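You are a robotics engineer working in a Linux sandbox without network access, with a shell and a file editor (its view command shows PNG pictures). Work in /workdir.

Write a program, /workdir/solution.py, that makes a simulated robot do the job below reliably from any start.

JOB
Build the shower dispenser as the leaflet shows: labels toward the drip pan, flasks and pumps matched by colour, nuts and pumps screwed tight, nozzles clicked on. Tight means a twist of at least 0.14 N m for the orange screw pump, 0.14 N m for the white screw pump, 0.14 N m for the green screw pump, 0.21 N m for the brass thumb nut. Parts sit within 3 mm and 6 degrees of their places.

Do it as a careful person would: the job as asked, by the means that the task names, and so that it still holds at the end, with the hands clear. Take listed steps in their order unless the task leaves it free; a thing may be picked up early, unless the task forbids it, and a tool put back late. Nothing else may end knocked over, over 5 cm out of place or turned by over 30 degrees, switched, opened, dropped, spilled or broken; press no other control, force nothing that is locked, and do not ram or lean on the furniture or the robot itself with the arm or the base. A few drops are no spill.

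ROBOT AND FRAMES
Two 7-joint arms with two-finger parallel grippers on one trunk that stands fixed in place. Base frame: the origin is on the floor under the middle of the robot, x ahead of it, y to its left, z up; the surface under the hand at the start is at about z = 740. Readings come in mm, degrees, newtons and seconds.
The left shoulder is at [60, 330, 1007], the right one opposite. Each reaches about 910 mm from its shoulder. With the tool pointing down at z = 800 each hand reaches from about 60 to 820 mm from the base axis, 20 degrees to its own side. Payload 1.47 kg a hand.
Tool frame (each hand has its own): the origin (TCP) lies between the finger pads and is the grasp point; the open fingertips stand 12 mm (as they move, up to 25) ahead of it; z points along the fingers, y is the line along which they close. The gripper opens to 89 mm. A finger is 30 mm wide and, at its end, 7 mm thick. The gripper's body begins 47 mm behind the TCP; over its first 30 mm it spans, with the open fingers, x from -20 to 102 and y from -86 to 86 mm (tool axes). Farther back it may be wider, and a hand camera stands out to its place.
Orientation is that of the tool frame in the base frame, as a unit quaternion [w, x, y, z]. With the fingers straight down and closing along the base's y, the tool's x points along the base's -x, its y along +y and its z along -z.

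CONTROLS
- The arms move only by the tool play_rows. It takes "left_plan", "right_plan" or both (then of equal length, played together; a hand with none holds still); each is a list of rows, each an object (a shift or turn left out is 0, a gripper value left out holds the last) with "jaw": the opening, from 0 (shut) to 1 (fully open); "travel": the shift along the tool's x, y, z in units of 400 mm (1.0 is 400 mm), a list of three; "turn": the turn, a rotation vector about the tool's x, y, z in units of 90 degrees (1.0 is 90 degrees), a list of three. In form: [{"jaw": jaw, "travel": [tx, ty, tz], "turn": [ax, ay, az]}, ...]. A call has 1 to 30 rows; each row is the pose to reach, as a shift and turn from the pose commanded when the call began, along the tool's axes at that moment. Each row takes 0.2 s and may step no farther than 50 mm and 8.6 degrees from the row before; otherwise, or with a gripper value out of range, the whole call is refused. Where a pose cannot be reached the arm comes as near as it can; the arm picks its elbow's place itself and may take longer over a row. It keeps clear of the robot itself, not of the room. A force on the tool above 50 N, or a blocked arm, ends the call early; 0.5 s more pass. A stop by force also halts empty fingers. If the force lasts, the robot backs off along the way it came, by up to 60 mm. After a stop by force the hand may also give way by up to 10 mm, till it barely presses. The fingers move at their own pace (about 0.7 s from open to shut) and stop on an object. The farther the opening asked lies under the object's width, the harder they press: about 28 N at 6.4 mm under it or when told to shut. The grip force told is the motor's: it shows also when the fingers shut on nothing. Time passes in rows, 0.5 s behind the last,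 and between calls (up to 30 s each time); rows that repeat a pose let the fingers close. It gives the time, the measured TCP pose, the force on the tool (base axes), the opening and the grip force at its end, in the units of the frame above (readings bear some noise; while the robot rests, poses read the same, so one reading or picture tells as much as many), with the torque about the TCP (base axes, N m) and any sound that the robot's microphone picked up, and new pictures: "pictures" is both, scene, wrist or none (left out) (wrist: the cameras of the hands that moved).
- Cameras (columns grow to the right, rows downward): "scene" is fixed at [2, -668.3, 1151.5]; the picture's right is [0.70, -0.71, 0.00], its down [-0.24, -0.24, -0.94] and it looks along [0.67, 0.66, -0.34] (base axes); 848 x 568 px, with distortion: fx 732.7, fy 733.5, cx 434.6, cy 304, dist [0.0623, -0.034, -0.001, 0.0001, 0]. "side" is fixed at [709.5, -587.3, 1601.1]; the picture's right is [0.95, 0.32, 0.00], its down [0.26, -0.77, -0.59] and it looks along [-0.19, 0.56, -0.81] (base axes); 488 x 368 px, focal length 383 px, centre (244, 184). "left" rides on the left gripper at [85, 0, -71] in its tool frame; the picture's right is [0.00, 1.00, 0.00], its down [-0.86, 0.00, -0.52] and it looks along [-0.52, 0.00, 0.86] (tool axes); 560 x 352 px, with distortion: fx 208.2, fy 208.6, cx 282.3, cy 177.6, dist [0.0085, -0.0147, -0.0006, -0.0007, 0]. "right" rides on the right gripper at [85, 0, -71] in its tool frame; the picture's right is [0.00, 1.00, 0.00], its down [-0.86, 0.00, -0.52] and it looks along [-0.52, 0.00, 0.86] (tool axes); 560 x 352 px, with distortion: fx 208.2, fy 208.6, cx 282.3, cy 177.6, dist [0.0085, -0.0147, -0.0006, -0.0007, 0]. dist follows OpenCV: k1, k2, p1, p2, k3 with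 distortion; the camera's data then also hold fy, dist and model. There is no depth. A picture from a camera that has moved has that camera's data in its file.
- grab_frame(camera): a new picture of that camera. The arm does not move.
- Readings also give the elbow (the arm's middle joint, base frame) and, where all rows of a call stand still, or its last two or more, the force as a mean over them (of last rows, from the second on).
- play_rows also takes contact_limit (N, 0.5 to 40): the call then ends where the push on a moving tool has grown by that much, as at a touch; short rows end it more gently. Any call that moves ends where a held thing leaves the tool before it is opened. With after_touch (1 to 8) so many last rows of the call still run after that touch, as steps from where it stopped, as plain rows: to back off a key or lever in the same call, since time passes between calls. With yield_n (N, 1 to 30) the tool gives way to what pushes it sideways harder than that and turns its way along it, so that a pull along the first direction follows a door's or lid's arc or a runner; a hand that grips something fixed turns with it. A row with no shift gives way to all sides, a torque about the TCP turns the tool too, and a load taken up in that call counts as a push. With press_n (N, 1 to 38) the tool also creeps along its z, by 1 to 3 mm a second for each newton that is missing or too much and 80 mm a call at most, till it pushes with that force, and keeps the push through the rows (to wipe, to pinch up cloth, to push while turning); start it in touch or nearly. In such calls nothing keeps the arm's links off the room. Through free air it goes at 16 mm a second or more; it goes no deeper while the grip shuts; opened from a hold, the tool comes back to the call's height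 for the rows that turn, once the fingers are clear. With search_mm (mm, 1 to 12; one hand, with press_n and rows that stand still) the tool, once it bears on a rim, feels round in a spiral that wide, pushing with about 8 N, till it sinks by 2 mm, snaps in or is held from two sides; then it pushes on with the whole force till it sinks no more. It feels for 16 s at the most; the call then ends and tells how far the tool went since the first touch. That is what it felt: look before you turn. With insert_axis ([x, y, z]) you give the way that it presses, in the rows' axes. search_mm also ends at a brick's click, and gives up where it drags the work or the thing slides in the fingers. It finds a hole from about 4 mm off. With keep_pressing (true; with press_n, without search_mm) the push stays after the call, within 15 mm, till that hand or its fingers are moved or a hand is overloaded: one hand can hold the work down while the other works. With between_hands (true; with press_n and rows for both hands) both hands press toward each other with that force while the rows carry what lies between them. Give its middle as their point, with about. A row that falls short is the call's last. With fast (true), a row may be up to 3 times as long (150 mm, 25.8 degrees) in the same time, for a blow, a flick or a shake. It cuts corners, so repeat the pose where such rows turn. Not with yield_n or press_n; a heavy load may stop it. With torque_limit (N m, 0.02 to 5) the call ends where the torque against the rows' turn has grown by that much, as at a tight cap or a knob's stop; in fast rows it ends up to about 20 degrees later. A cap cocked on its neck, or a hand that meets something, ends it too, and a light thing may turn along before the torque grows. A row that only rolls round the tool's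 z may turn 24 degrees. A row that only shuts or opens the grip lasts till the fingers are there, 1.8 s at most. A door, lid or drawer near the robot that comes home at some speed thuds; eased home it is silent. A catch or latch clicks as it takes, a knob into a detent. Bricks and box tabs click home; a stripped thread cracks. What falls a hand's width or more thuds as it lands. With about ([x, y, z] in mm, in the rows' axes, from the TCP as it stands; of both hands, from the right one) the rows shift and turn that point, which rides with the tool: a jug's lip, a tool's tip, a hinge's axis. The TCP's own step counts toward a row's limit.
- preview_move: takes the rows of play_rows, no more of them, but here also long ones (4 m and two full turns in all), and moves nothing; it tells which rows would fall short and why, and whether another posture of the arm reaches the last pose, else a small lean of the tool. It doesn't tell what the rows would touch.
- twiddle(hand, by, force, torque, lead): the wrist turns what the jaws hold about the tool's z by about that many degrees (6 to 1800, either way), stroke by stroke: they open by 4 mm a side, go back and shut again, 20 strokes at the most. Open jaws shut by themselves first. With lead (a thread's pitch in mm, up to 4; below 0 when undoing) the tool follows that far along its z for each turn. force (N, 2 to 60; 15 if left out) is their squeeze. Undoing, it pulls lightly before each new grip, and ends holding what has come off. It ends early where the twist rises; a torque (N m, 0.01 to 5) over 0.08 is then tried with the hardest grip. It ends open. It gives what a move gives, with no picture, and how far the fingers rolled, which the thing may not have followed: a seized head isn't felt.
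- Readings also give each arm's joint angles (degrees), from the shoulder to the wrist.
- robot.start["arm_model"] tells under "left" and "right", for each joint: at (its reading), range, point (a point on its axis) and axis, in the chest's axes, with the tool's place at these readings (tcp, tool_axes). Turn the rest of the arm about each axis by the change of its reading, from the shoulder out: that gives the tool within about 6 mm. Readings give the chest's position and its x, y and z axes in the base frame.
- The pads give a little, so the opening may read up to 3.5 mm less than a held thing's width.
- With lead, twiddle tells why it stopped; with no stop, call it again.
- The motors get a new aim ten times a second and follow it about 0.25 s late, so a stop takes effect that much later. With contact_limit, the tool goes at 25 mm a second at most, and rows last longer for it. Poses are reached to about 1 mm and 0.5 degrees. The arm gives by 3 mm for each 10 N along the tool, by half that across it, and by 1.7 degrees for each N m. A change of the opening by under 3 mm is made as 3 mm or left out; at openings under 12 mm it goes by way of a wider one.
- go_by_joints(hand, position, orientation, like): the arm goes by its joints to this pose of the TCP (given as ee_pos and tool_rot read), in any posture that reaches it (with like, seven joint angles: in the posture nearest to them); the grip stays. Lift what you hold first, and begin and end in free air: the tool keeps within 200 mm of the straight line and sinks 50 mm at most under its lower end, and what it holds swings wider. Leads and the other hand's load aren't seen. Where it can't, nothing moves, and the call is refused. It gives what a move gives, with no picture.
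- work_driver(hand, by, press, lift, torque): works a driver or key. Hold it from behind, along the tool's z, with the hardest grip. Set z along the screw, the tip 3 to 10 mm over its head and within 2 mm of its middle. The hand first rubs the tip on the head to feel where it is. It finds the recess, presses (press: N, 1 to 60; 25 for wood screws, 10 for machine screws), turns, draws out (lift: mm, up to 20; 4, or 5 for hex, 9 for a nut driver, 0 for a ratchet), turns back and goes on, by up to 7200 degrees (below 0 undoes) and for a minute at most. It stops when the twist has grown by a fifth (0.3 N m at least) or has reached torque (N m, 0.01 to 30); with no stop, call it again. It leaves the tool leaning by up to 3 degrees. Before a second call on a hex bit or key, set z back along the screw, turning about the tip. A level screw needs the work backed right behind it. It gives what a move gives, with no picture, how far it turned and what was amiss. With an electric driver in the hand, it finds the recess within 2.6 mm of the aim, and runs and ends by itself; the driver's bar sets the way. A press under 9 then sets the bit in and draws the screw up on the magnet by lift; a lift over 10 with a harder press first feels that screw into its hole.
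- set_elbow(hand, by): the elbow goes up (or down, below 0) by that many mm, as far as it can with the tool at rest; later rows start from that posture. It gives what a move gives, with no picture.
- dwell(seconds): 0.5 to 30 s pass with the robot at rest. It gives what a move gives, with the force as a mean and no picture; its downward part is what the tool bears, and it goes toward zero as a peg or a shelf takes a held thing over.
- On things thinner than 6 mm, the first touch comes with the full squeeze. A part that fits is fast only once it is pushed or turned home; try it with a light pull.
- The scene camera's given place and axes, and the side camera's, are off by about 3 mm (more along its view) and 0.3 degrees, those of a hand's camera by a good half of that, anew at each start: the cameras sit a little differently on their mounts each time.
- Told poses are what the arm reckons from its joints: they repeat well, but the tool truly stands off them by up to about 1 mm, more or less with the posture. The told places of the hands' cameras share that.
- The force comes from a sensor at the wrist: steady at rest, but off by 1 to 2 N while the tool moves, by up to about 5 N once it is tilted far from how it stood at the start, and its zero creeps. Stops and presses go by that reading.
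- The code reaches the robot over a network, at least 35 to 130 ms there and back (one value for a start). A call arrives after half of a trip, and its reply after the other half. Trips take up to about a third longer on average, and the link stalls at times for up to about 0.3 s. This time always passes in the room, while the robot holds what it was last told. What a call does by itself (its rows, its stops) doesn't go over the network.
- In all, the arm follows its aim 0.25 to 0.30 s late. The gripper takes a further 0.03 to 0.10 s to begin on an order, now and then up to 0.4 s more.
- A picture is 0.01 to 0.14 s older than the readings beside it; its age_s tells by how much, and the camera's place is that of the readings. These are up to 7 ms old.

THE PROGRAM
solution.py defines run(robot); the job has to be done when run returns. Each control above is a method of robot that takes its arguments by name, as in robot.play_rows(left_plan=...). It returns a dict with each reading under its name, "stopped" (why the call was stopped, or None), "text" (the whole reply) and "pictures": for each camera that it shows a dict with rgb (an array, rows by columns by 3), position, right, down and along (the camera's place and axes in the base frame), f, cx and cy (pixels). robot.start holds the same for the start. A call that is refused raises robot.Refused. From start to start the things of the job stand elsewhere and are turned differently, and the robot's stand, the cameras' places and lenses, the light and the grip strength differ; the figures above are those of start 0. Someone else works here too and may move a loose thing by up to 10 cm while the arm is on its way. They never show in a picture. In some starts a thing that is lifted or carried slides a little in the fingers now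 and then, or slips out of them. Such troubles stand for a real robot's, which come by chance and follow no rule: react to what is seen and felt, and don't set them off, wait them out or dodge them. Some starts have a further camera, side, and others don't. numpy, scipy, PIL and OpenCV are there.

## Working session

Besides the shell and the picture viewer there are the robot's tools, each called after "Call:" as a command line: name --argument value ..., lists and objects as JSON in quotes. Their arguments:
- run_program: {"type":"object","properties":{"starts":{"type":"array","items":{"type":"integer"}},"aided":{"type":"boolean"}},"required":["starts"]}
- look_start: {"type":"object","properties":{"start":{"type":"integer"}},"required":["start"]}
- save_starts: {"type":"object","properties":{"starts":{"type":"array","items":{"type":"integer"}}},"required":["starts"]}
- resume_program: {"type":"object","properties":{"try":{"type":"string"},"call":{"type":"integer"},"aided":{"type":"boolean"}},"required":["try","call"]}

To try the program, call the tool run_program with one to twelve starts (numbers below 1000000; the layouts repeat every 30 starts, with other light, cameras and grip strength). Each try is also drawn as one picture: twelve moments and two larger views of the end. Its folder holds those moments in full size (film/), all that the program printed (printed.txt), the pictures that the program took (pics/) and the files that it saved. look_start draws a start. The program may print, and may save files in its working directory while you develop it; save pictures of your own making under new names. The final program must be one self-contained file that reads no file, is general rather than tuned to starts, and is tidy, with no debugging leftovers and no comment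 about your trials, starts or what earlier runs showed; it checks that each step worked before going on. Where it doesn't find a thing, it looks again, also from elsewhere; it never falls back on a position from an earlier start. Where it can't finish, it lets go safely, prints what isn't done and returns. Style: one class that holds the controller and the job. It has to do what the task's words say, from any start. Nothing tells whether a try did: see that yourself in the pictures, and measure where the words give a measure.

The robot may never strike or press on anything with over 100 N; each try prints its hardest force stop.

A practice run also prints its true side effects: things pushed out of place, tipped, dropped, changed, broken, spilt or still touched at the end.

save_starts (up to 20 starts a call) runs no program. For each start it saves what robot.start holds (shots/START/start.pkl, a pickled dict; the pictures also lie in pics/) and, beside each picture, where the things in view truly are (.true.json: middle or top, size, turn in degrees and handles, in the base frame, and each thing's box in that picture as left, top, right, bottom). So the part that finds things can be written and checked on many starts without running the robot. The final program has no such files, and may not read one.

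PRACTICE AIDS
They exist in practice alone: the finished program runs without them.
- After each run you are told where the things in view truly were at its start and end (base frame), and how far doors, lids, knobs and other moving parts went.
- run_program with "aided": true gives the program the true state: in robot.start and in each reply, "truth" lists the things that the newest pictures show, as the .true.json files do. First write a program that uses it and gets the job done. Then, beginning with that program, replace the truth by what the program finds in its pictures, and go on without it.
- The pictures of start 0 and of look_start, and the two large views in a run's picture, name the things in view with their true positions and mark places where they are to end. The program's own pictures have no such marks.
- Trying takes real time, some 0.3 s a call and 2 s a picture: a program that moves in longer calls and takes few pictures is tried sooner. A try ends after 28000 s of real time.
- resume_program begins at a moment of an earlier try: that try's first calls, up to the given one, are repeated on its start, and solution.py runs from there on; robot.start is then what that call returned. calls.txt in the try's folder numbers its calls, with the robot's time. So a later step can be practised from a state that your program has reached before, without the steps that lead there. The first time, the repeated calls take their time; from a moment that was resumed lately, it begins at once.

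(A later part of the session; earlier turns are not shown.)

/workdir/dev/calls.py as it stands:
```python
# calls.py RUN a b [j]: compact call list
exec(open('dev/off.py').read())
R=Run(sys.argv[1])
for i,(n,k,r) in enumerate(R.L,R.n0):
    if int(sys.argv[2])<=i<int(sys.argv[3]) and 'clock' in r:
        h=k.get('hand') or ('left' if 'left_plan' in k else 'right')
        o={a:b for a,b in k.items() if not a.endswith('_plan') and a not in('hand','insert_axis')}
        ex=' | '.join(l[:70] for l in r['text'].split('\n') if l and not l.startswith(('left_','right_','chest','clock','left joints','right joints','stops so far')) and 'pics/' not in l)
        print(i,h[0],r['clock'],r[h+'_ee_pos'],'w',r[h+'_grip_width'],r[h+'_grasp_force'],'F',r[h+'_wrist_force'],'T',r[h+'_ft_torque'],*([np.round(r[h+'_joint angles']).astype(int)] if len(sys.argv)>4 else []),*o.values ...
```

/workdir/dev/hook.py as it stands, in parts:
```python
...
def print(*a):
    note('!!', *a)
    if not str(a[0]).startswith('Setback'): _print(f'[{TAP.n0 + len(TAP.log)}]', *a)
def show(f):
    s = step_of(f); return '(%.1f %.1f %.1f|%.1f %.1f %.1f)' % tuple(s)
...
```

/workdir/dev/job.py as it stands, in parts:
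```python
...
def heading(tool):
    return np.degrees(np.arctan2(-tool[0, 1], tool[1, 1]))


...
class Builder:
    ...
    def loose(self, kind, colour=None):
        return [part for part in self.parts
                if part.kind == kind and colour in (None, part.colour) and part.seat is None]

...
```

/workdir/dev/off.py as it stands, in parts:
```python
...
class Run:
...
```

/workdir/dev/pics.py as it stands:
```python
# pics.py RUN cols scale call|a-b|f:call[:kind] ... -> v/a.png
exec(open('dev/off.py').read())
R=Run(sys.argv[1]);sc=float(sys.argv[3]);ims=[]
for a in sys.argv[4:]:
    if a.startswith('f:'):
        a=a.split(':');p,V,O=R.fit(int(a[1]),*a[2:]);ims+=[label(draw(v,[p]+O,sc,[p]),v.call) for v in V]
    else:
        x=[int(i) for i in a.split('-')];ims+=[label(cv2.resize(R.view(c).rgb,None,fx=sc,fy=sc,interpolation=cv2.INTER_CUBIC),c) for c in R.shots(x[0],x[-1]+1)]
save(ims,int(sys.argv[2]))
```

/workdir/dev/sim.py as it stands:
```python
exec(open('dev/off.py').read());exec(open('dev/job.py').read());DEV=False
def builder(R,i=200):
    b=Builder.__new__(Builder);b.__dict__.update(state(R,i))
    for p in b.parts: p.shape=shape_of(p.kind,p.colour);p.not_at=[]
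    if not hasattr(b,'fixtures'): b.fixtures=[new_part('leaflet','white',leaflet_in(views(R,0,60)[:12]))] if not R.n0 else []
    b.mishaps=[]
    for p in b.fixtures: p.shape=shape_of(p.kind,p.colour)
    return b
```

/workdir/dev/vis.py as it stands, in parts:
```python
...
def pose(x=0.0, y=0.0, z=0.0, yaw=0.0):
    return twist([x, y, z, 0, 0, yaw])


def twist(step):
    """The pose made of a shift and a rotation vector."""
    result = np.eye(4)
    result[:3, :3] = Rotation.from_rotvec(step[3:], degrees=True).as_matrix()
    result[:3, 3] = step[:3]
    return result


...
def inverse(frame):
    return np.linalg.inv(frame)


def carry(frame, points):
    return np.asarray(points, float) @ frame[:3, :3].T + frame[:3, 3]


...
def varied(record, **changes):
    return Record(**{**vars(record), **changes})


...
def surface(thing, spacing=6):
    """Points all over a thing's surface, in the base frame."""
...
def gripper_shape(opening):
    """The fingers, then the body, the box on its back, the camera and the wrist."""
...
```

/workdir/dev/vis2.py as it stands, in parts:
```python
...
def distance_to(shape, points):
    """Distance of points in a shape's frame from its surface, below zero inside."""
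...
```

```bash
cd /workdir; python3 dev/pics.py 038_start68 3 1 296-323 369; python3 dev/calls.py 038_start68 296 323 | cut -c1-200
```

```text
296 l 740.2 [600.5, 69.9, 847.1] w 43.9 28.2 F [0.0, 2.6, 0.2] T [0.21, 0.12, -0.03] 7 stopped in row 1 (left hand): the force on the tool changed by as much
297 l 741.2 [600.5, 69.9, 847.1] w 43.9 27.8 F [0.2, 2.6, 0.1] T [0.21, 0.13, -0.03] wrist 
298 l 742.6 [600.6, 68.9, 847.1] w 52.4 0.2 F [0.8, -0.1, -0.7] T [0.0, 0.1, 0.0] 
299 l 743.6 [600.7, 69.1, 891.1] w 52.4 0.0 F [0.6, 0.1, -1.1] T [-0.03, 0.07, -0.01] 
300 l 745.0 [600.4, 69.0, 891.4] w 88.4 0.1 F [0.6, 0.1, -0.6] T [-0.02, 0.07, -0.01] 
301 l 746.0 [600.4, 69.0, 891.4] w 88.4 0.1 F [0.6, 0.0, -0.6] T [0.0, 0.08, -0.01] wrist 
302 l 747.0 [600.8, 68.9, 924.3] w 88.4 0.0 F [0.8, 0.0, -0.6] T [-0.01, 0.1, 0.0] 
303 l 748.9 [570.6, -19.8, 933.0] w 88.4 0.0 F [0.8, -0.1, -0.6] T [0.0, 0.1, -0.01] 
304 l 750.7 [569.7, -21.1, 934.1] w 88.4 0.1 F [0.9, 0.0, -0.8] T [0.0, 0.11, -0.01] wrist 
305 l 753.5 [584.6, -0.5, 932.9] w 88.4 0.0 F [0.7, 0.0, -0.9] T [-0.01, 0.08, -0.01] 
306 l 754.5 [584.6, -0.5, 933.0] w 88.4 0.1 F [0.7, -0.1, -0.8] T [0.0, 0.08, -0.01] wrist 
308 l 758.4 [642.2, 220.8, 929.2] w 88.4 0.2 F [0.6, -0.6, -0.8] T [0.05, 0.08, 0.0] 
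309 l 759.4 [642.4, 221.2, 929.4] w 88.4 0.1 F [0.7, -0.1, -0.8] T [0.0, 0.09, -0.01] wrist 
310 l 761.0 [642.1, 221.5, 905.6] w 56.4 0.1 F [0.8, -0.1, -0.6] T [0.0, 0.08, 0.0] 8 
311 l 762.0 [642.1, 221.5, 905.7] w 56.4 0.0 F [0.7, -0.2, -0.7] T [0.01, 0.09, 0.0] wrist 
312 l 765.5 [643.0, 221.7, 836.0] w 56.4 0.0 F [0.6, 0.0, -0.7] T [-0.01, 0.08, 0.0] 6 
313 l 767.5 [642.9, 221.7, 835.9] w 43.9 27.8 F [0.6, 0.0, -0.7] T [-0.02, 0.07, 0.0] 
314 l 768.4 [642.9, 221.7, 835.9] w 43.9 27.6 F [0.7, 0.0, -0.6] T [-0.03, 0.08, 0.0] wrist 
315 l 770.0 [642.5, 221.6, 861.3] w 43.9 26.0 F [0.3, -0.1, -0.6] T [-0.02, 0.08, -0.01] 10 
316 l 773.7 [606.7, 2.1, 993.9] w 43.9 27.7 F [0.7, 0.1, -1.6] T [-0.02, 0.09, 0.0] 
317 l 774.7 [606.4, 2.2, 993.9] w 43.9 27.7 F [0.6, 0.1, -1.5] T [-0.02, 0.08, 0.0] wrist 
318 l 775.9 [606.8, 1.6, 993.7] w 43.9 27.7 F [0.6, -0.1, -1.8] T [-0.01, 0.08, 0.0] 
319 l 779.8 [607.1, 1.7, 931.6] w 43.9 28.1 F [0.8, 0.0, -0.4] T [-0.04, 0.08, 0.0] 5.5 stopped in row 3 (left hand): the force on the tool changed by as much
320 l 780.8 [607.3, 1.9, 931.6] w 43.9 28.0 F [0.5, -0.2, -0.6] T [-0.04, 0.07, -0.01] wrist 
321 l 782.6 [611.1, -2.0, 918.0] w 43.9 28.2 F [-3.5, 1.0, 32.4] T [0.0, 0.49, 0.01] 
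322 l 783.4 [610.5, -1.6, 917.8] w 43.9 28.0 F [4.9, -5.3, 31.0] T [-0.18, 0.21, 0.05] 
```

View /workdir/v/a.png

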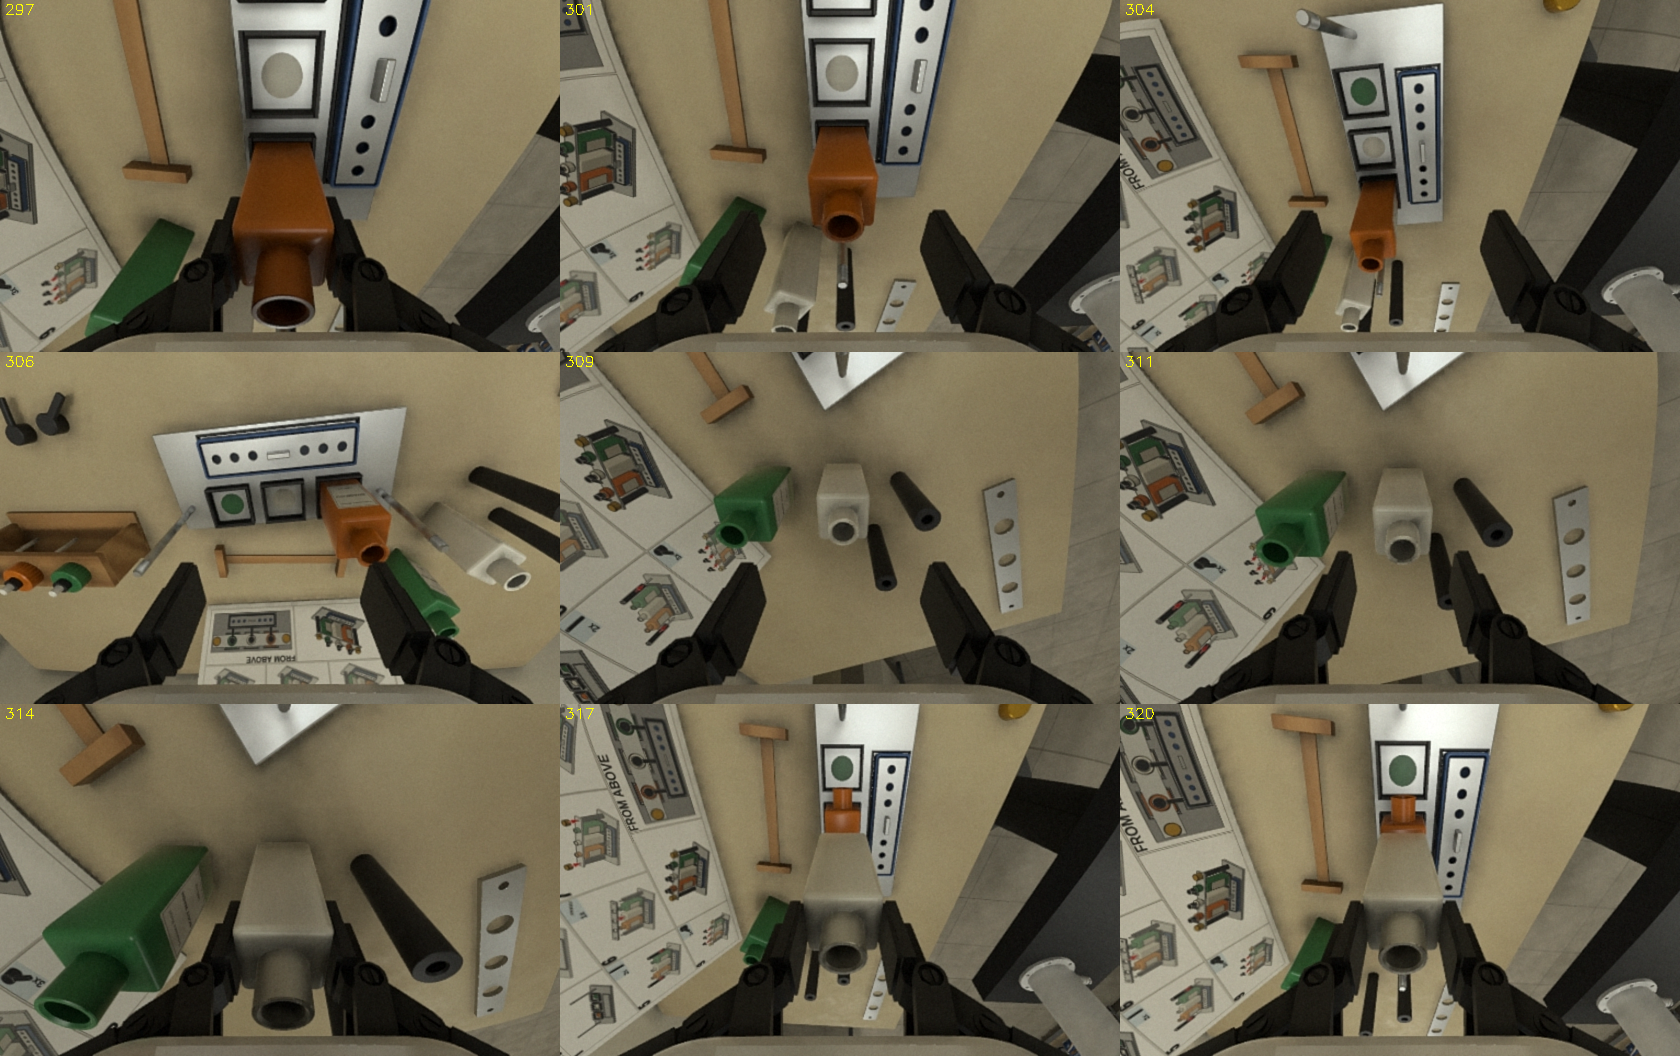

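```bash
cd /workdir && cat > dev/q.py <<'E'
exec(open('dev/sim.py').read())
R=Run('038_start68');b=builder(R,3)
def tool(r,h='left'):
    f=pose(*r[h+'_ee_pos']);f[:3,:3]=Rotation.from_quat(np.roll(r[h+'_tool_rot'],-1)).as_matrix();return f
w=b.loose('flask','white')[0];o=[p for p in b.parts if p.kind=='flask' and p.colour=='orange'][0]
print(show(w.pose),show(o.pose))
held=inverse(tool(R.L[314][2]))@w.pose
for c in (308,316):
  t0=tool(R.L[c-1][2]);print(c,R.L[c-1][2]['left_joint angles'],R.L[c][2]['left_joint angles'],R.L[c][2]['left_elbow'],R.L[c][2]['text'][:100])
  for row in R.L[c][1]['left_plan']:
    t=t0@twist(np.r_[np.array(row['travel'])*400,np.array(row['turn'])*90])
    P=surface(varied(w,pose=t@held),3);H=surface(Record(shape=gripper_shape(44. if c==316 else 88.),pose=t),5)
    print(t[:3,3],round(heading(t)),'bottom',round(P[:,2].min()-740),'gap',round(distance_to(o.shape,carry(inverse(o.pose),P)).min(),1) if c==316 else '','hand',round(distance_to(o.shape,carry(inverse(o.pose),H)).min(),1))
E
OMP_NUM_THREADS=1 python3 dev/q.py; ls runs/038_start68/film; grep -v "judge\|spot\|slide" runs/038_start68/notes.txt | awk -F'[][]' '$2<100' | grep -v " see \|label" | cut -c1-170
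```

```text
(642.5 221.5 740.0|0.0 0.0 -26.4) (600.9 69.9 751.8|-0.1 -0.1 5.7)
00_0s.png
01_36s.png
02_104s.png
03_152s.png
04_244s.png
05_369s.png
06_481s.png
07_685s.png
08_938s.png
09_1167s.png
10_1371s.png
11_1533s.png
[51] == step 0 pan blue t=111.7 cpu=36
[52] plan ('left', 8, 90) 6.6
[64]  grip 42.2 (-0.3 0.6 -0.3|-0.0 -0.1 -0.1)
[66]  convey [30 35 43 50 90 95]
[68] SLIP from (420.3 308.1 740.6|0.0 0.0 4.2) at (450.0 234.3 835.4|0.2 -0.0 4.7) to (450.1 234.2 835.7|0.2 0.0 4.7) None
[68] !! Setback: the pan slipped out of the fingers.Traceback (most recent call last):
  File "/workdir/dev/q.py", line 9, in <module>
    t0=tool(R.L[c-1][2]);print(c,R.L[c-1][2]['left_joint angles'],R.L[c][2]['left_joint angles'],R.L[c][2]['left_elbow'],R.L[c][2]['text'][:100])
  File "/workdir/dev/q.py", line 4, in tool
    f=pose(*r[h+'_ee_pos']);f[:3,:3]=Rotation.from_quat(np.roll(r[h+'_tool_rot'],-1)).as_matrix();return f
            ~^^^^^^^^^^^^^
KeyError: 'left_ee_pos'
```

```bash
cd /workdir && wc -l dev/*.py | tail -40
```

```text
    13 dev/build.py
     9 dev/calls.py
    24 dev/drops.py
    22 dev/drops_core.py
   127 dev/e1.py
     9 dev/ed.py
   103 dev/geo.py
    48 dev/geofit.py
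    62 dev/hook.py
    29 dev/io_.py
  1076 dev/job.py
   428 dev/job_old.py
     9 dev/lay.py
    15 dev/mont.py
    55 dev/off.py
     9 dev/pics.py
    13 dev/q.py
     9 dev/q2.py
     8 dev/sim.py
    20 dev/tfind.py
    10 dev/tloc.py
    20 dev/tmem.py
    22 dev/tplan.py
    25 dev/treach.py
    22 dev/tsurvey.py
   446 dev/vis.py
   208 dev/vis2.py
   218 dev/vis3.py
    30 dev/x1.py
    75 dev/x2.py
    16 dev/x3.py
     3 dev/x_56.py
     3 dev/x_58.py
     4 dev/x_lost.py
    26 dev/x_nut.py
    44 dev/xlib.py
  3260 total
```

```bash
cd /workdir && sed -n 1,420p dev/job.py
```

```text
# --------------------------------------------------------------------------- grips and reach

SIDES = {"left": 1, "right": -1}
DOWN = np.diag([-1.0, 1.0, -1.0, 1.0])
OPEN, ROLLS, HEADROOM = 88.7, (15, 300), 20
GIVE = 0.8  # mm by which the commanded pose lies under the hand for each N of push
ANY_YAW, PITCHES = range(0, 360, 15), (0, -8, 8, -15, 15, -20, 20, -25, 25, -30, 30, -36, 36)
# Per kind: the width that is gripped, the lowest level of the fingertips, how far behind the tips
# the part's axis passes, the yaws of the hand, the turn that leaves the part looking the same,
# how far above its place the part meets the rim of what takes it, and how far above its place
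# it stops before it is screwed or pressed home.
GRIPS = {
    "pan": Record(width=42, level=8, depth=8, yaws=(90, 270), period=180, entry=5, rest=0),
    "grid": Record(width=5.5, level=17, depth=6, yaws=(90, 270), period=180, entry=17, rest=0),
    "flask": Record(width=44, level=72, depth=18, yaws=(0, 90, 180, 270), period=360, entry=14, rest=0),
    "sleeve": Record(width=22, level=72, depth=18, yaws=ANY_YAW, period=15, entry=126, rest=0),
    "yoke": Record(width=38, level=1.2, depth=4, yaws=(90, 270), period=180, entry=21, rest=0),
    "nut": Record(width=28, level=4, depth=8, yaws=ANY_YAW, period=15, entry=14, rest=8),
    "pump": Record(width=32, level=3, depth=8, yaws=ANY_YAW, period=15, entry=12, rest=6.5),
    "nozzle": Record(width=22, level=3, depth=8, yaws=(0, 180), period=360, entry=10, rest=5),
}
THREADS = {"nut": Record(lead=1.4, torque=0.34, calls=8), "pump": Record(lead=3.0, torque=0.24, calls=6)}
PECKS = [(0, 0, 0), (1, 0, 0), (-1, 0, 0), (0, 1, 0), (0, -1, 0), (0, 0, 0.4), (0, 0, -0.4)]
PECKS += [(size * np.cos(turn), size * np.sin(turn), 0) for size, count in ((1.9, 8), (3.0, 10))
          for turn in np.arange(count) * 2 * np.pi / count]
PROBES = [(0, 4), (0, 0), (2, 0), (-2, 0), (0, -2), (0, 2), (2.2, 2.2), (-2.2, -2.2), (2.2, -2.2), (-2.2, 2.2)]
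NOTHING = np.zeros((0, 3))


def tool_pose(x, y, z, yaw, pitch=0.0):
    """A hand that points down; at yaw 0 its camera is on the robot's side."""
    return pose(x, y, z, yaw) @ twist([0, 0, 0, 0, pitch, 0]) @ DOWN


def parking(hand):
    return tool_pose(400, 400 * SIDES[hand], 1100, 40 * SIDES[hand])


def grasp_of(grip, yaw, pitch):
    """The tool's pose in the frame of the part that it holds."""
    lean = np.radians(pitch)
    height = grip.level + 15 * abs(np.sin(lean)) * (grip.level > 2) + grip.depth * np.cos(lean)
    return tool_pose(0, 0, height, yaw, pitch) @ pose(z=grip.depth - fingertip(grip.width))


def lowest(tool, opening):
    return carry(tool, corners_of(gripper_shape(opening)))[..., 2].min()


def overhang(grip, grasp):
    """How high over its support a part has to be let go, lest the fingertips touch first."""
    gap = lowest(grasp, grip.width)
    return 0.0 if gap > 0.5 else 3 - gap


def to_wrist(hand, tool):
    return tool[:3, 3] - 247 * tool[:3, 2] - [60, 330 * SIDES[hand], 1007]


def spare_reach(hand, tool):
    x, y, z = to_wrist(hand, tool) @ tool[:3, :3]
    return 649 - np.hypot(np.hypot(x, y) - 76, z)


def bearing(hand, tool):
    x, y, _ = to_wrist(hand, tool)
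    return np.degrees(np.arctan2(y, x))


def heading(tool):
    return np.degrees(np.arctan2(-tool[0, 1], tool[1, 1]))


def roll_of(hand, tool):
    """The wrist's roll, from 0 to 360: at both ends the camera faces the shoulder."""
    return (SIDES[hand] * (heading(tool) - bearing(hand, tool)) + 20) % 360 - 20


def path(hand, start, end, stride):
    """Rows from one tool pose to another that turn the way round which the wrist allows."""
    turn = SIDES[hand] * (roll_of(hand, end) - roll_of(hand, start)) + bearing(hand, end) - bearing(hand, start)
    lean = step_of(inverse(pose(yaw=turn) @ start) @ end)[3:]
    shift = end[:3, 3] - start[:3, 3]
    count = 1 + int(max(np.linalg.norm(shift) / stride, (abs(turn) + np.linalg.norm(lean)) / 8.2))
    rows = []
    for share in np.arange(1, count + 1) / count:
        rows.append(pose(yaw=share * turn) @ start @ twist([0, 0, 0, *share * lean]))
        rows[-1][:3, 3] = start[:3, 3] + share * shift
    return rows


def raised(frame, height):
    return pose(z=height) @ frame


def at_level(frame, level):
    return raised(frame, level - frame[2, 3])


def skyline(things):
    """For each cell of the table, a level well over what stands there; it falls off steeply beside things."""
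    points = np.vstack([surface(thing, 8) for thing in things])
    points = points[points[:, 0] < AREA[-1, 0, 0]]
    tops, aside = np.full(AREA.shape[:2], TABLE_Z + 10), CELL * np.hypot(*np.mgrid[-6:7, -6:7])
    np.maximum.at(tops, cells_of(points), points[:, 2])
    tops = ndimage.grey_dilation(tops, footprint=aside <= 15)
    for _ in range(6):
        tops = ndimage.grey_dilation(tops, structure=-2 * aside)
    return tops + HEADROOM


def clearance(tool, opening, points):
    """How near the points come to the hand, up to 25 mm."""
    points = carry(inverse(tool), points)
    x, y, z = points.T
    near = (z < 50) & (abs(y) < 110) & (abs(x) < np.where(z > -45, 42, 130))
    return distance_to(gripper_shape(opening), points[near]).min(initial=25)


def effort_of(hand, tool, opening, points, level):
    """How awkward a tool pose is; infinite if the hand can't come down to it from the level."""
    spare = min(spare_reach(hand, tool), spare_reach(hand, at_level(tool, level)))
    roll = roll_of(hand, tool)
    if spare < 5 or not ROLLS[0] < roll < ROLLS[1] or lowest(tool, opening) < TABLE_Z + 0.5:
        return np.inf
    gap = clearance(tool, opening, points)
    return 12 / min(gap, 15) + 20 / min(spare, 40) + abs(roll - 50) / 200 if gap > 1.5 else np.inf


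def pinches(part):
    """Where the pads can hold a part: a middle, the closing line, the line along which they may lie,
    the width, and half the length and breadth of what they touch."""
    x, y, z = axes = np.eye(3)
    middle, half = part.shape[0, MIDDLE], part.shape[0, HALF]
    if part.kind in ("pan", "grid"):
        half = np.r_[half[:2], {"pan": 9.75, "grid": 7.35}[part.kind]]
        middle = half * z
    if not part.shape[0, ROUND]:
        long = half.argmax()
        found = [(middle, axes[axis], axes[long], 2 * half[axis], half[long], 0.4 * half[3 - axis - long])
                 for axis in range(3) if axis != long]
        return found + [(24 * z, x, y, 5.5, 12, 2), (23 * z, y, z, 24, 7, 2.5)] * (part.kind == "grid")
    up = part.pose[2, :3]
    turns = np.degrees(np.arctan2(up[1], up[0])) + np.array(range(0, 180, 30) if abs(up[2]) > 0.8 else [0, -15, 15])
    found = [(middle, carry(pose(yaw=turn), y), z, 2 * half[0], half[2], 0) for turn in turns]
    if part.kind != "sleeve":
        found.append((middle, z, found[0][1], 2 * half[2], 0.7 * half[0], 0.7 * half[0]))
    if part.kind == "nozzle":
        found.append((14 * z - 14.5 * x, x, z, 51.3, 3.5, 0))
    return found


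def grasps_from_above(part, points):
    """Grasps of a part in any pose, each as deep as the table and the points around allow."""
    for middle, across, along, width, length, breadth in pinches(part):
        middle, across, along = carry(part.pose, middle), part.pose[:3, :3] @ across, part.pose[:3, :3] @ along
        if abs(across[2]) > 0.75:
            continue
        patch = middle + np.array([u * along + v * np.cross(across, along) for u in np.arange(0.5 - length, length)
                                   for v in np.linspace(-breadth, breadth, 5)])
        down, offsets = unit(across * across[2] - UP), np.linspace(-1, 1, 9) * max(0.82 * length, 13)
        for side, pitch, offset in itertools.product((1, -1), range(-60, 61, 10), offsets):
            frame = pose(*middle + offset * along)
            frame[:3, :3] = np.c_[np.cross(side * across, down), side * across, down]
            frame = frame @ twist([0, 0, 0, 0, pitch, 0])
            x, _, z = carry(inverse(frame), patch).T
            found = []
            for depth in (15, 11, 8, 5, 2, 0, -2, -4, -6, -8.5):
                tool = frame @ pose(z=depth - fingertip(width))
                bite = np.sum((abs(x) < 14) & (z < depth - 0.5) & (z > depth - 28)) / 5
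                if bite > 2.5 and lowest(tool, width) > TABLE_Z + 1 and (gap := clearance(tool, width + 7, points)) > 0:
                    effort = 12 / bite + 12 / (gap + 1) + abs(offset) / 40 + abs(pitch) / 40 + 3 * abs(across[2])
                    found.append(Record(grasp=inverse(part.pose) @ tool, width=width, effort=effort,
                                        opening=width + (14 if gap > 5 else 7)))
                    if gap > 4:
                        break
            yield from sorted(found, key=lambda hold: hold.effort)[:1]


def ways_to_lay(part, hold):
    """Poses in which a held part can be let go on the table, and how far each is from standing well."""
    held, points = inverse(hold.grasp), surface(Record(shape=part.shape, pose=np.eye(4)), 8)
    upright = np.degrees(np.arctan2(held[0, 2], -held[2, 2]))
    middle, half = part.shape[0, MIDDLE], part.shape[0, HALF]
    steady = 0 if part.kind == "pump" else 0.65 * np.degrees(np.arctan2(half[:2].min(), half[2]))
    pitches = {round(np.clip(wrap(upright + turn), -limit, limit))
               for turn in (0, 90, 180, 270) for limit in (40, 50, 60)}
    for pitch, roll in itertools.product(pitches, (0, -50, 50) if part.kind in ("pan", "grid", "yoke") else [0]):
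        tool = twist([0, 0, 0, roll, 0, 0]) @ tool_pose(0, 0, 0, 0, pitch)
        lies = tool @ held
        tilt, foot = tilt_of(lies), carry(lies, points)[:, 2].min()
        tilt = min(tilt, 180 - tilt) if part.kind in REVERSIBLE else tilt
        drop = max(0, foot + 1.5 - lowest(tool, hold.width))
        x, y, z = carry(lies, middle)
        cost = (z - foot) / 3 + (tilt / 10 - middle[2] / 3 if tilt < steady else 14 + 8 * (tilt > 125))
        if drop < 8:
            yield cost + drop / 2 + np.hypot(pitch, roll) / 30, pose(-x, -y, TABLE_Z + drop - foot) @ lies


def shifts_for_room(part, others, yaw):
    """Level shifts of a part that nothing bars and that give it more room, each with what it gains."""
    points = np.vstack([surface(other, 10) for other in others]) - middle_of(part)
    outline = surface(part, 8) + 2 * UP
    points = points[points[:, 2] > outline[:, 2].min() - middle_of(part)[2]]

    def gap(shift):
        return min(distance_to(other.shape, carry(inverse(other.pose), outline + shift)).min() for other in others)

    def room(shift):
        x, y, z = (points - shift).T
        return min((np.hypot(x, y) - 0.5 * z.clip(0)).min(), 30) - abs(middle_of(part)[0] + shift[0] - 530) / 6

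    wedged, cramped = min(gap(0), 0) - 1, room(np.zeros(3))
    for turn in range(0, 360, 15):
        shifts = carry(pose(yaw=yaw + turn), np.outer(np.arange(8, 110 + part.shape[0, HALF].max(), 8), [1, 0, 0]))
        free = itertools.takewhile(lambda shift: gap(shift) > wedged and (outline + shift)[:, 0].min() > 385, shifts)
        gains = [(room(shift) - cramped - np.linalg.norm(shift) / 30, shift) for shift in free]
        if len(gains) > 1:
            yield max(gains[1:], key=lambda gain: gain[0])


def pushing_poses(part, way):
    """Poses of the shut hand just behind a part that it is to push, each with how awkward it is."""
    outline, middle = surface(part, 3), middle_of(part)
    along, across, height = (outline - middle * [1, 1, 0]).dot(np.c_[way, np.cross(UP, way), UP]).T
    tips = corners_of(gripper_shape(0)[:2]).reshape(-1, 3)
    asides = np.linspace(-1, 1, 5) * min(abs(across).max() + 3, 30)
    for yaw, pitch, rise, aside in itertools.product(range(0, 360, 30), range(-40, 41, 10), (1.8, 9, 15, 28), asides):
        tool = tool_pose(0, 0, 0, yaw + np.degrees(np.arctan2(way[1], way[0])), pitch) @ pose(z=-fingertip(0))
        tool = raised(tool, max(height.min(), TABLE_Z) + rise - lowest(tool, 0))
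        ends = carry(tool, tips[tips[:, 2] > 0])
        met = (abs(across - aside) < abs(ends @ np.cross(UP, way)).max() - 2) & (height > ends[:, 2].min() + 2)
        if met.any() and np.ptp(height[met]) > min(0.3 * np.ptp(height) - 2, 10):
            tool[:2, 3] += (middle + aside * np.cross(UP, way) + (along[met].min() - (ends @ way).max() - 4) * way)[:2]
            yield abs(pitch) / 30 + rise / 14 + abs(aside) / 12 + abs(wrap(yaw, 90)) / 20, tool


def fair_fit(part):
    """How well a part has to fit a view; white ones and fallen steel show few of their edges."""
    return 0.24 if part.colour == "white" or part.colour == "steel" and tilt_of(part.pose) > 1 else 0.33


def gap_between(first, second):
    """The distance between two poses, and the angle between them."""
    step = step_of(inverse(first) @ second)
    return np.linalg.norm(step[:3]), np.linalg.norm(step[3:])


# -------------------------------------------------------------------------------- the job

ATTEMPTS, FAIR_SHARE = 20, 0.22
FAINT_PRINT, CLEAR_PRINT = 0.016, 0.03
UNFOLDED = [-15, -25, 0, 120, 0, 85, -152]  # either arm's joints where it parks
LOOSE_PARTS = [("flask", "orange"), ("flask", "green"), *[("sleeve", "black")] * 2, ("pan", "blue"),
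               ("yoke", "steel"), ("grid", "steel"), ("flask", "white"), *[("nut", "brass")] * 2,
               ("pump", "orange"), ("pump", "green"), ("pump", "white"), *[("nozzle", "black")] * 3]


class Builder:
    """Moves the two arms, keeps track of the parts and builds the dispenser.

    One hand works at a time. Whatever goes amiss raises a RuntimeError; the step is then taken
    up again, after what is held has been put back and what is lost has been found.
    """

    def __init__(self, robot):
        self.robot, self.now = robot, robot.start
        self.aim = {hand: self.tool(hand) for hand in SIDES}
        self.mounts, self.tints = dict.fromkeys(SIDES, MOUNT), dict.fromkeys(SIDES)
        self.base = new_part("base", "black", np.eye(4))
        self.parts, self.fixtures, self.pockets = [], [], {}
        self.hand, self.sighted_by, self.held = "right", None, None
        self.rounds, self.mishaps = 0, []

    # ---- moving

    def tool(self, hand=None):
        hand = hand or self.hand
        frame = pose(*self.now[hand + "_ee_pos"])
        frame[:3, :3] = Rotation.from_quat(np.roll(self.now[hand + "_tool_rot"], -1)).as_matrix()
        return frame

    def width(self):
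        return self.now[self.hand + "_grip_width"]

    def rows(self, poses):
        rows, turn = [], np.zeros(3)
        for frame in poses:
            shift, short = np.split(step_of(inverse(self.aim[self.hand]) @ frame), 2)
            turn = min(short, short - 360 * unit(short), key=lambda way: np.linalg.norm(way - turn))
            rows.append({"travel": (shift / 400).tolist(), "turn": (turn / 90).tolist()})
        return rows

    def play(self, poses, opening=None, **options):
        """Plays tool poses as rows, keeps track of the commanded pose and tells whether it is reached."""
        rows = self.rows(poses)
        if opening is not None:
            rows[0]["jaw"] = float(np.clip(opening / OPEN, 0, 1))
        self.now = self.robot.play_rows(**{self.hand + "_plan": rows}, **options)
        miss = step_of(inverse(poses[-1]) @ self.tool())
        arrived = (not self.now["stopped"] and "press_n" not in options
                   and np.linalg.norm(miss[:3]) < 4 and np.linalg.norm(miss[3:]) < 2)
        push = self.now[self.hand + "_wrist_force"][2]
        if arrived:
            self.aim[self.hand] = poses[-1] @ twist(miss * (0.15 if np.linalg.norm(miss[:3]) < 1.5 else 0.7))
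        else:
            self.aim[self.hand] = raised(self.tool(), -GIVE * push * (push > 3.5))
        if self.now.get("heard"): note("heard", self.now["heard"], self.tool()[:3, 3])  # dev
        if part := self.held:
            part.pose = self.tool() @ inverse(part.grasp)
            if self.width() < 1.5:
                self.held, part.lost = None, True
                note("SLIP from", show(part.origin), "at", show(part.pose), "to", show(poses[-1] @ inverse(part.grasp)), self.now["stopped"])  # dev
                raise RuntimeError(f"{part.name} slipped out of the fingers")
        return arrived

    def follow(self, rows, opening=None, **options):
        """Plays any number of rows and tells whether the last was reached."""
        while len(rows) > 20:
            if not self.play(rows[:16], opening, **options):
                return False
            rows = rows[16:]
        return self.play(rows, opening, **options)

    def move(self, target, opening=None, stride=40, rest=0, **options):
        """Goes straight to a pose and tells whether it got there."""
        return self.follow(path(self.hand, self.aim[self.hand], target, stride) + [target] * rest, opening, **options)

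    def go(self, target, opening=None, **options):
        """Goes to a pose through what should be free air."""
        if not self.move(target, opening, **options):
            note("short", show(target), show(self.tool()), self.now[self.hand + "_joint angles"], extra(self.now))  # dev
            if self.now["stopped"] or not self.move(target, opening, **options):
                raise RuntimeError(f"the {self.hand} hand did not get where it should")

    def top(self):
        return max([surface(part)[:, 2].max() for part in self.parts if part is not self.held and not part.lost]
                   + [TABLE_Z + POST_TOP])

    def travel(self, target, opening=None):
        """Takes the empty hand up over everything, across and down to a pose."""
        start, outline = self.aim[self.hand], corners_of(gripper_shape(20)).reshape(-1, 3)
        depth = max((outline @ -row[2, :3]).max() for row in [start] + path(self.hand, start, target, 40))
        level = self.top() + depth + HEADROOM
        if start[2, 3] < level - 1:
            self.go(at_level(start, level))
        self.go(at_level(target, max(level, target[2, 3])), opening)
        if target[2, 3] < level - 1:
            self.go(target, contact_limit=8)

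    def convey(self, target):
        """Carries the held part to above a pose, slowly and no higher than what lies in the way demands."""
        hand = Record(shape=gripper_shape(self.width()), pose=np.eye(4))
        outline = np.vstack([surface(hand, 14), carry(inverse(self.tool()), surface(self.held, 8))])
        sky = skyline([other for other in self.known() if other is not self.held])
        rows = [self.aim[self.hand]] + path(self.hand, self.aim[self.hand], target, 20)
        outlines = [carry(at_level(row, 0), outline) for row in rows]
        levels = np.maximum.accumulate([(sky[cells_of(points)] - points[:, 2]).max() for points in outlines])
        levels = levels.clip(rows[0][2, 3])
        slope = 25 * np.arange(len(rows))
        levels = np.maximum.accumulate((levels - slope)[::-1])[::-1] + slope
        rows = [at_level(row, level) for row, level in zip(rows, levels)]
        note(" convey", np.round(levels[::3] + (outline @ target[2, :3]).min() - TABLE_Z).astype(int))  # dev
        if not self.follow(path(self.hand, self.aim[self.hand], rows[0], 25) + rows[1:]):
            self.go(at_level(self.aim[self.hand], levels[-1]), stride=20)
            self.go(rows[-1], stride=20)

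    def reaches(self, poses):
        """Whether the arm could pass through the poses."""
        poses = [self.aim[self.hand]] + poses
        rows = sum((path(self.hand, *leg, 1e3)[::-7][::-1] for leg in zip(poses, poses[1:])), [])
        reply = self.robot.preview_move(**{self.hand + "_plan": self.rows(rows)})
        if "would fall short: row" in reply["text"]: note("preview", reply["text"][:150])  # dev
        return "would fall short: row" not in reply["text"]

    def grip(self, opening):
        self.play([self.aim[self.hand]] * 2, opening)

    def unfold(self):
        """A wrist that has flipped over, or an elbow that has swung far out, leaves the arm little reach."""
        joints = self.now[self.hand + "_joint angles"]
        if abs(joints[4]) > 90 or joints[5] < 0:
            note("unfold", joints)  # dev
            self.move(at_level(self.aim[self.hand], 1000))
            self.move(place := parking(self.hand))
            self.now = self.robot.go_by_joints(
                hand=self.hand, position=place[:3, 3].tolist(), like=UNFOLDED,
                orientation=np.roll(Rotation.from_matrix(place[:3, :3]).as_quat(), 1).tolist())
            self.aim[self.hand] = self.tool()
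            note("unfolded", self.now[self.hand + "_joint angles"], extra(self.now))  # dev
        elif abs(joints[2]) > 35:
            self.now = self.robot.set_elbow(hand=self.hand, by=200)

    def switch(self, hand):
        if hand != self.hand:
            self.travel(parking(self.hand))
            self.hand = hand
        self.unfold()

    # ---- looking

    def look(self):
        self.play([self.aim[self.hand]] * 2, pictures="wrist")
        lens, tool = self.now["pictures"][self.hand], self.tool()
        axes = np.transpose([lens["right"], lens["down"], lens["along"]])
        tool[:3, :3] = Rotation.from_matrix(axes @ MOUNT[:3, :3].T).as_matrix()
        image = cv2.GaussianBlur(np.asarray(lens["rgb"], np.float32), (0, 0), 0.6)
        return Record(image=image, lens=lens, tool=tool, mount=self.mounts[self.hand], hand=self.hand,
                      tint=self.tints[self.hand], opening=self.width(), masks=None)

    def known(self):
        return [part for part in self.parts + self.fixtures if not part.lost]

    def obstacles(self, but=None, also=()):
        return np.vstack([surface(other) for other in self.known() + list(also) if other is not but])

    def tour(self):
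        """Views of the whole table, by both hands."""
```

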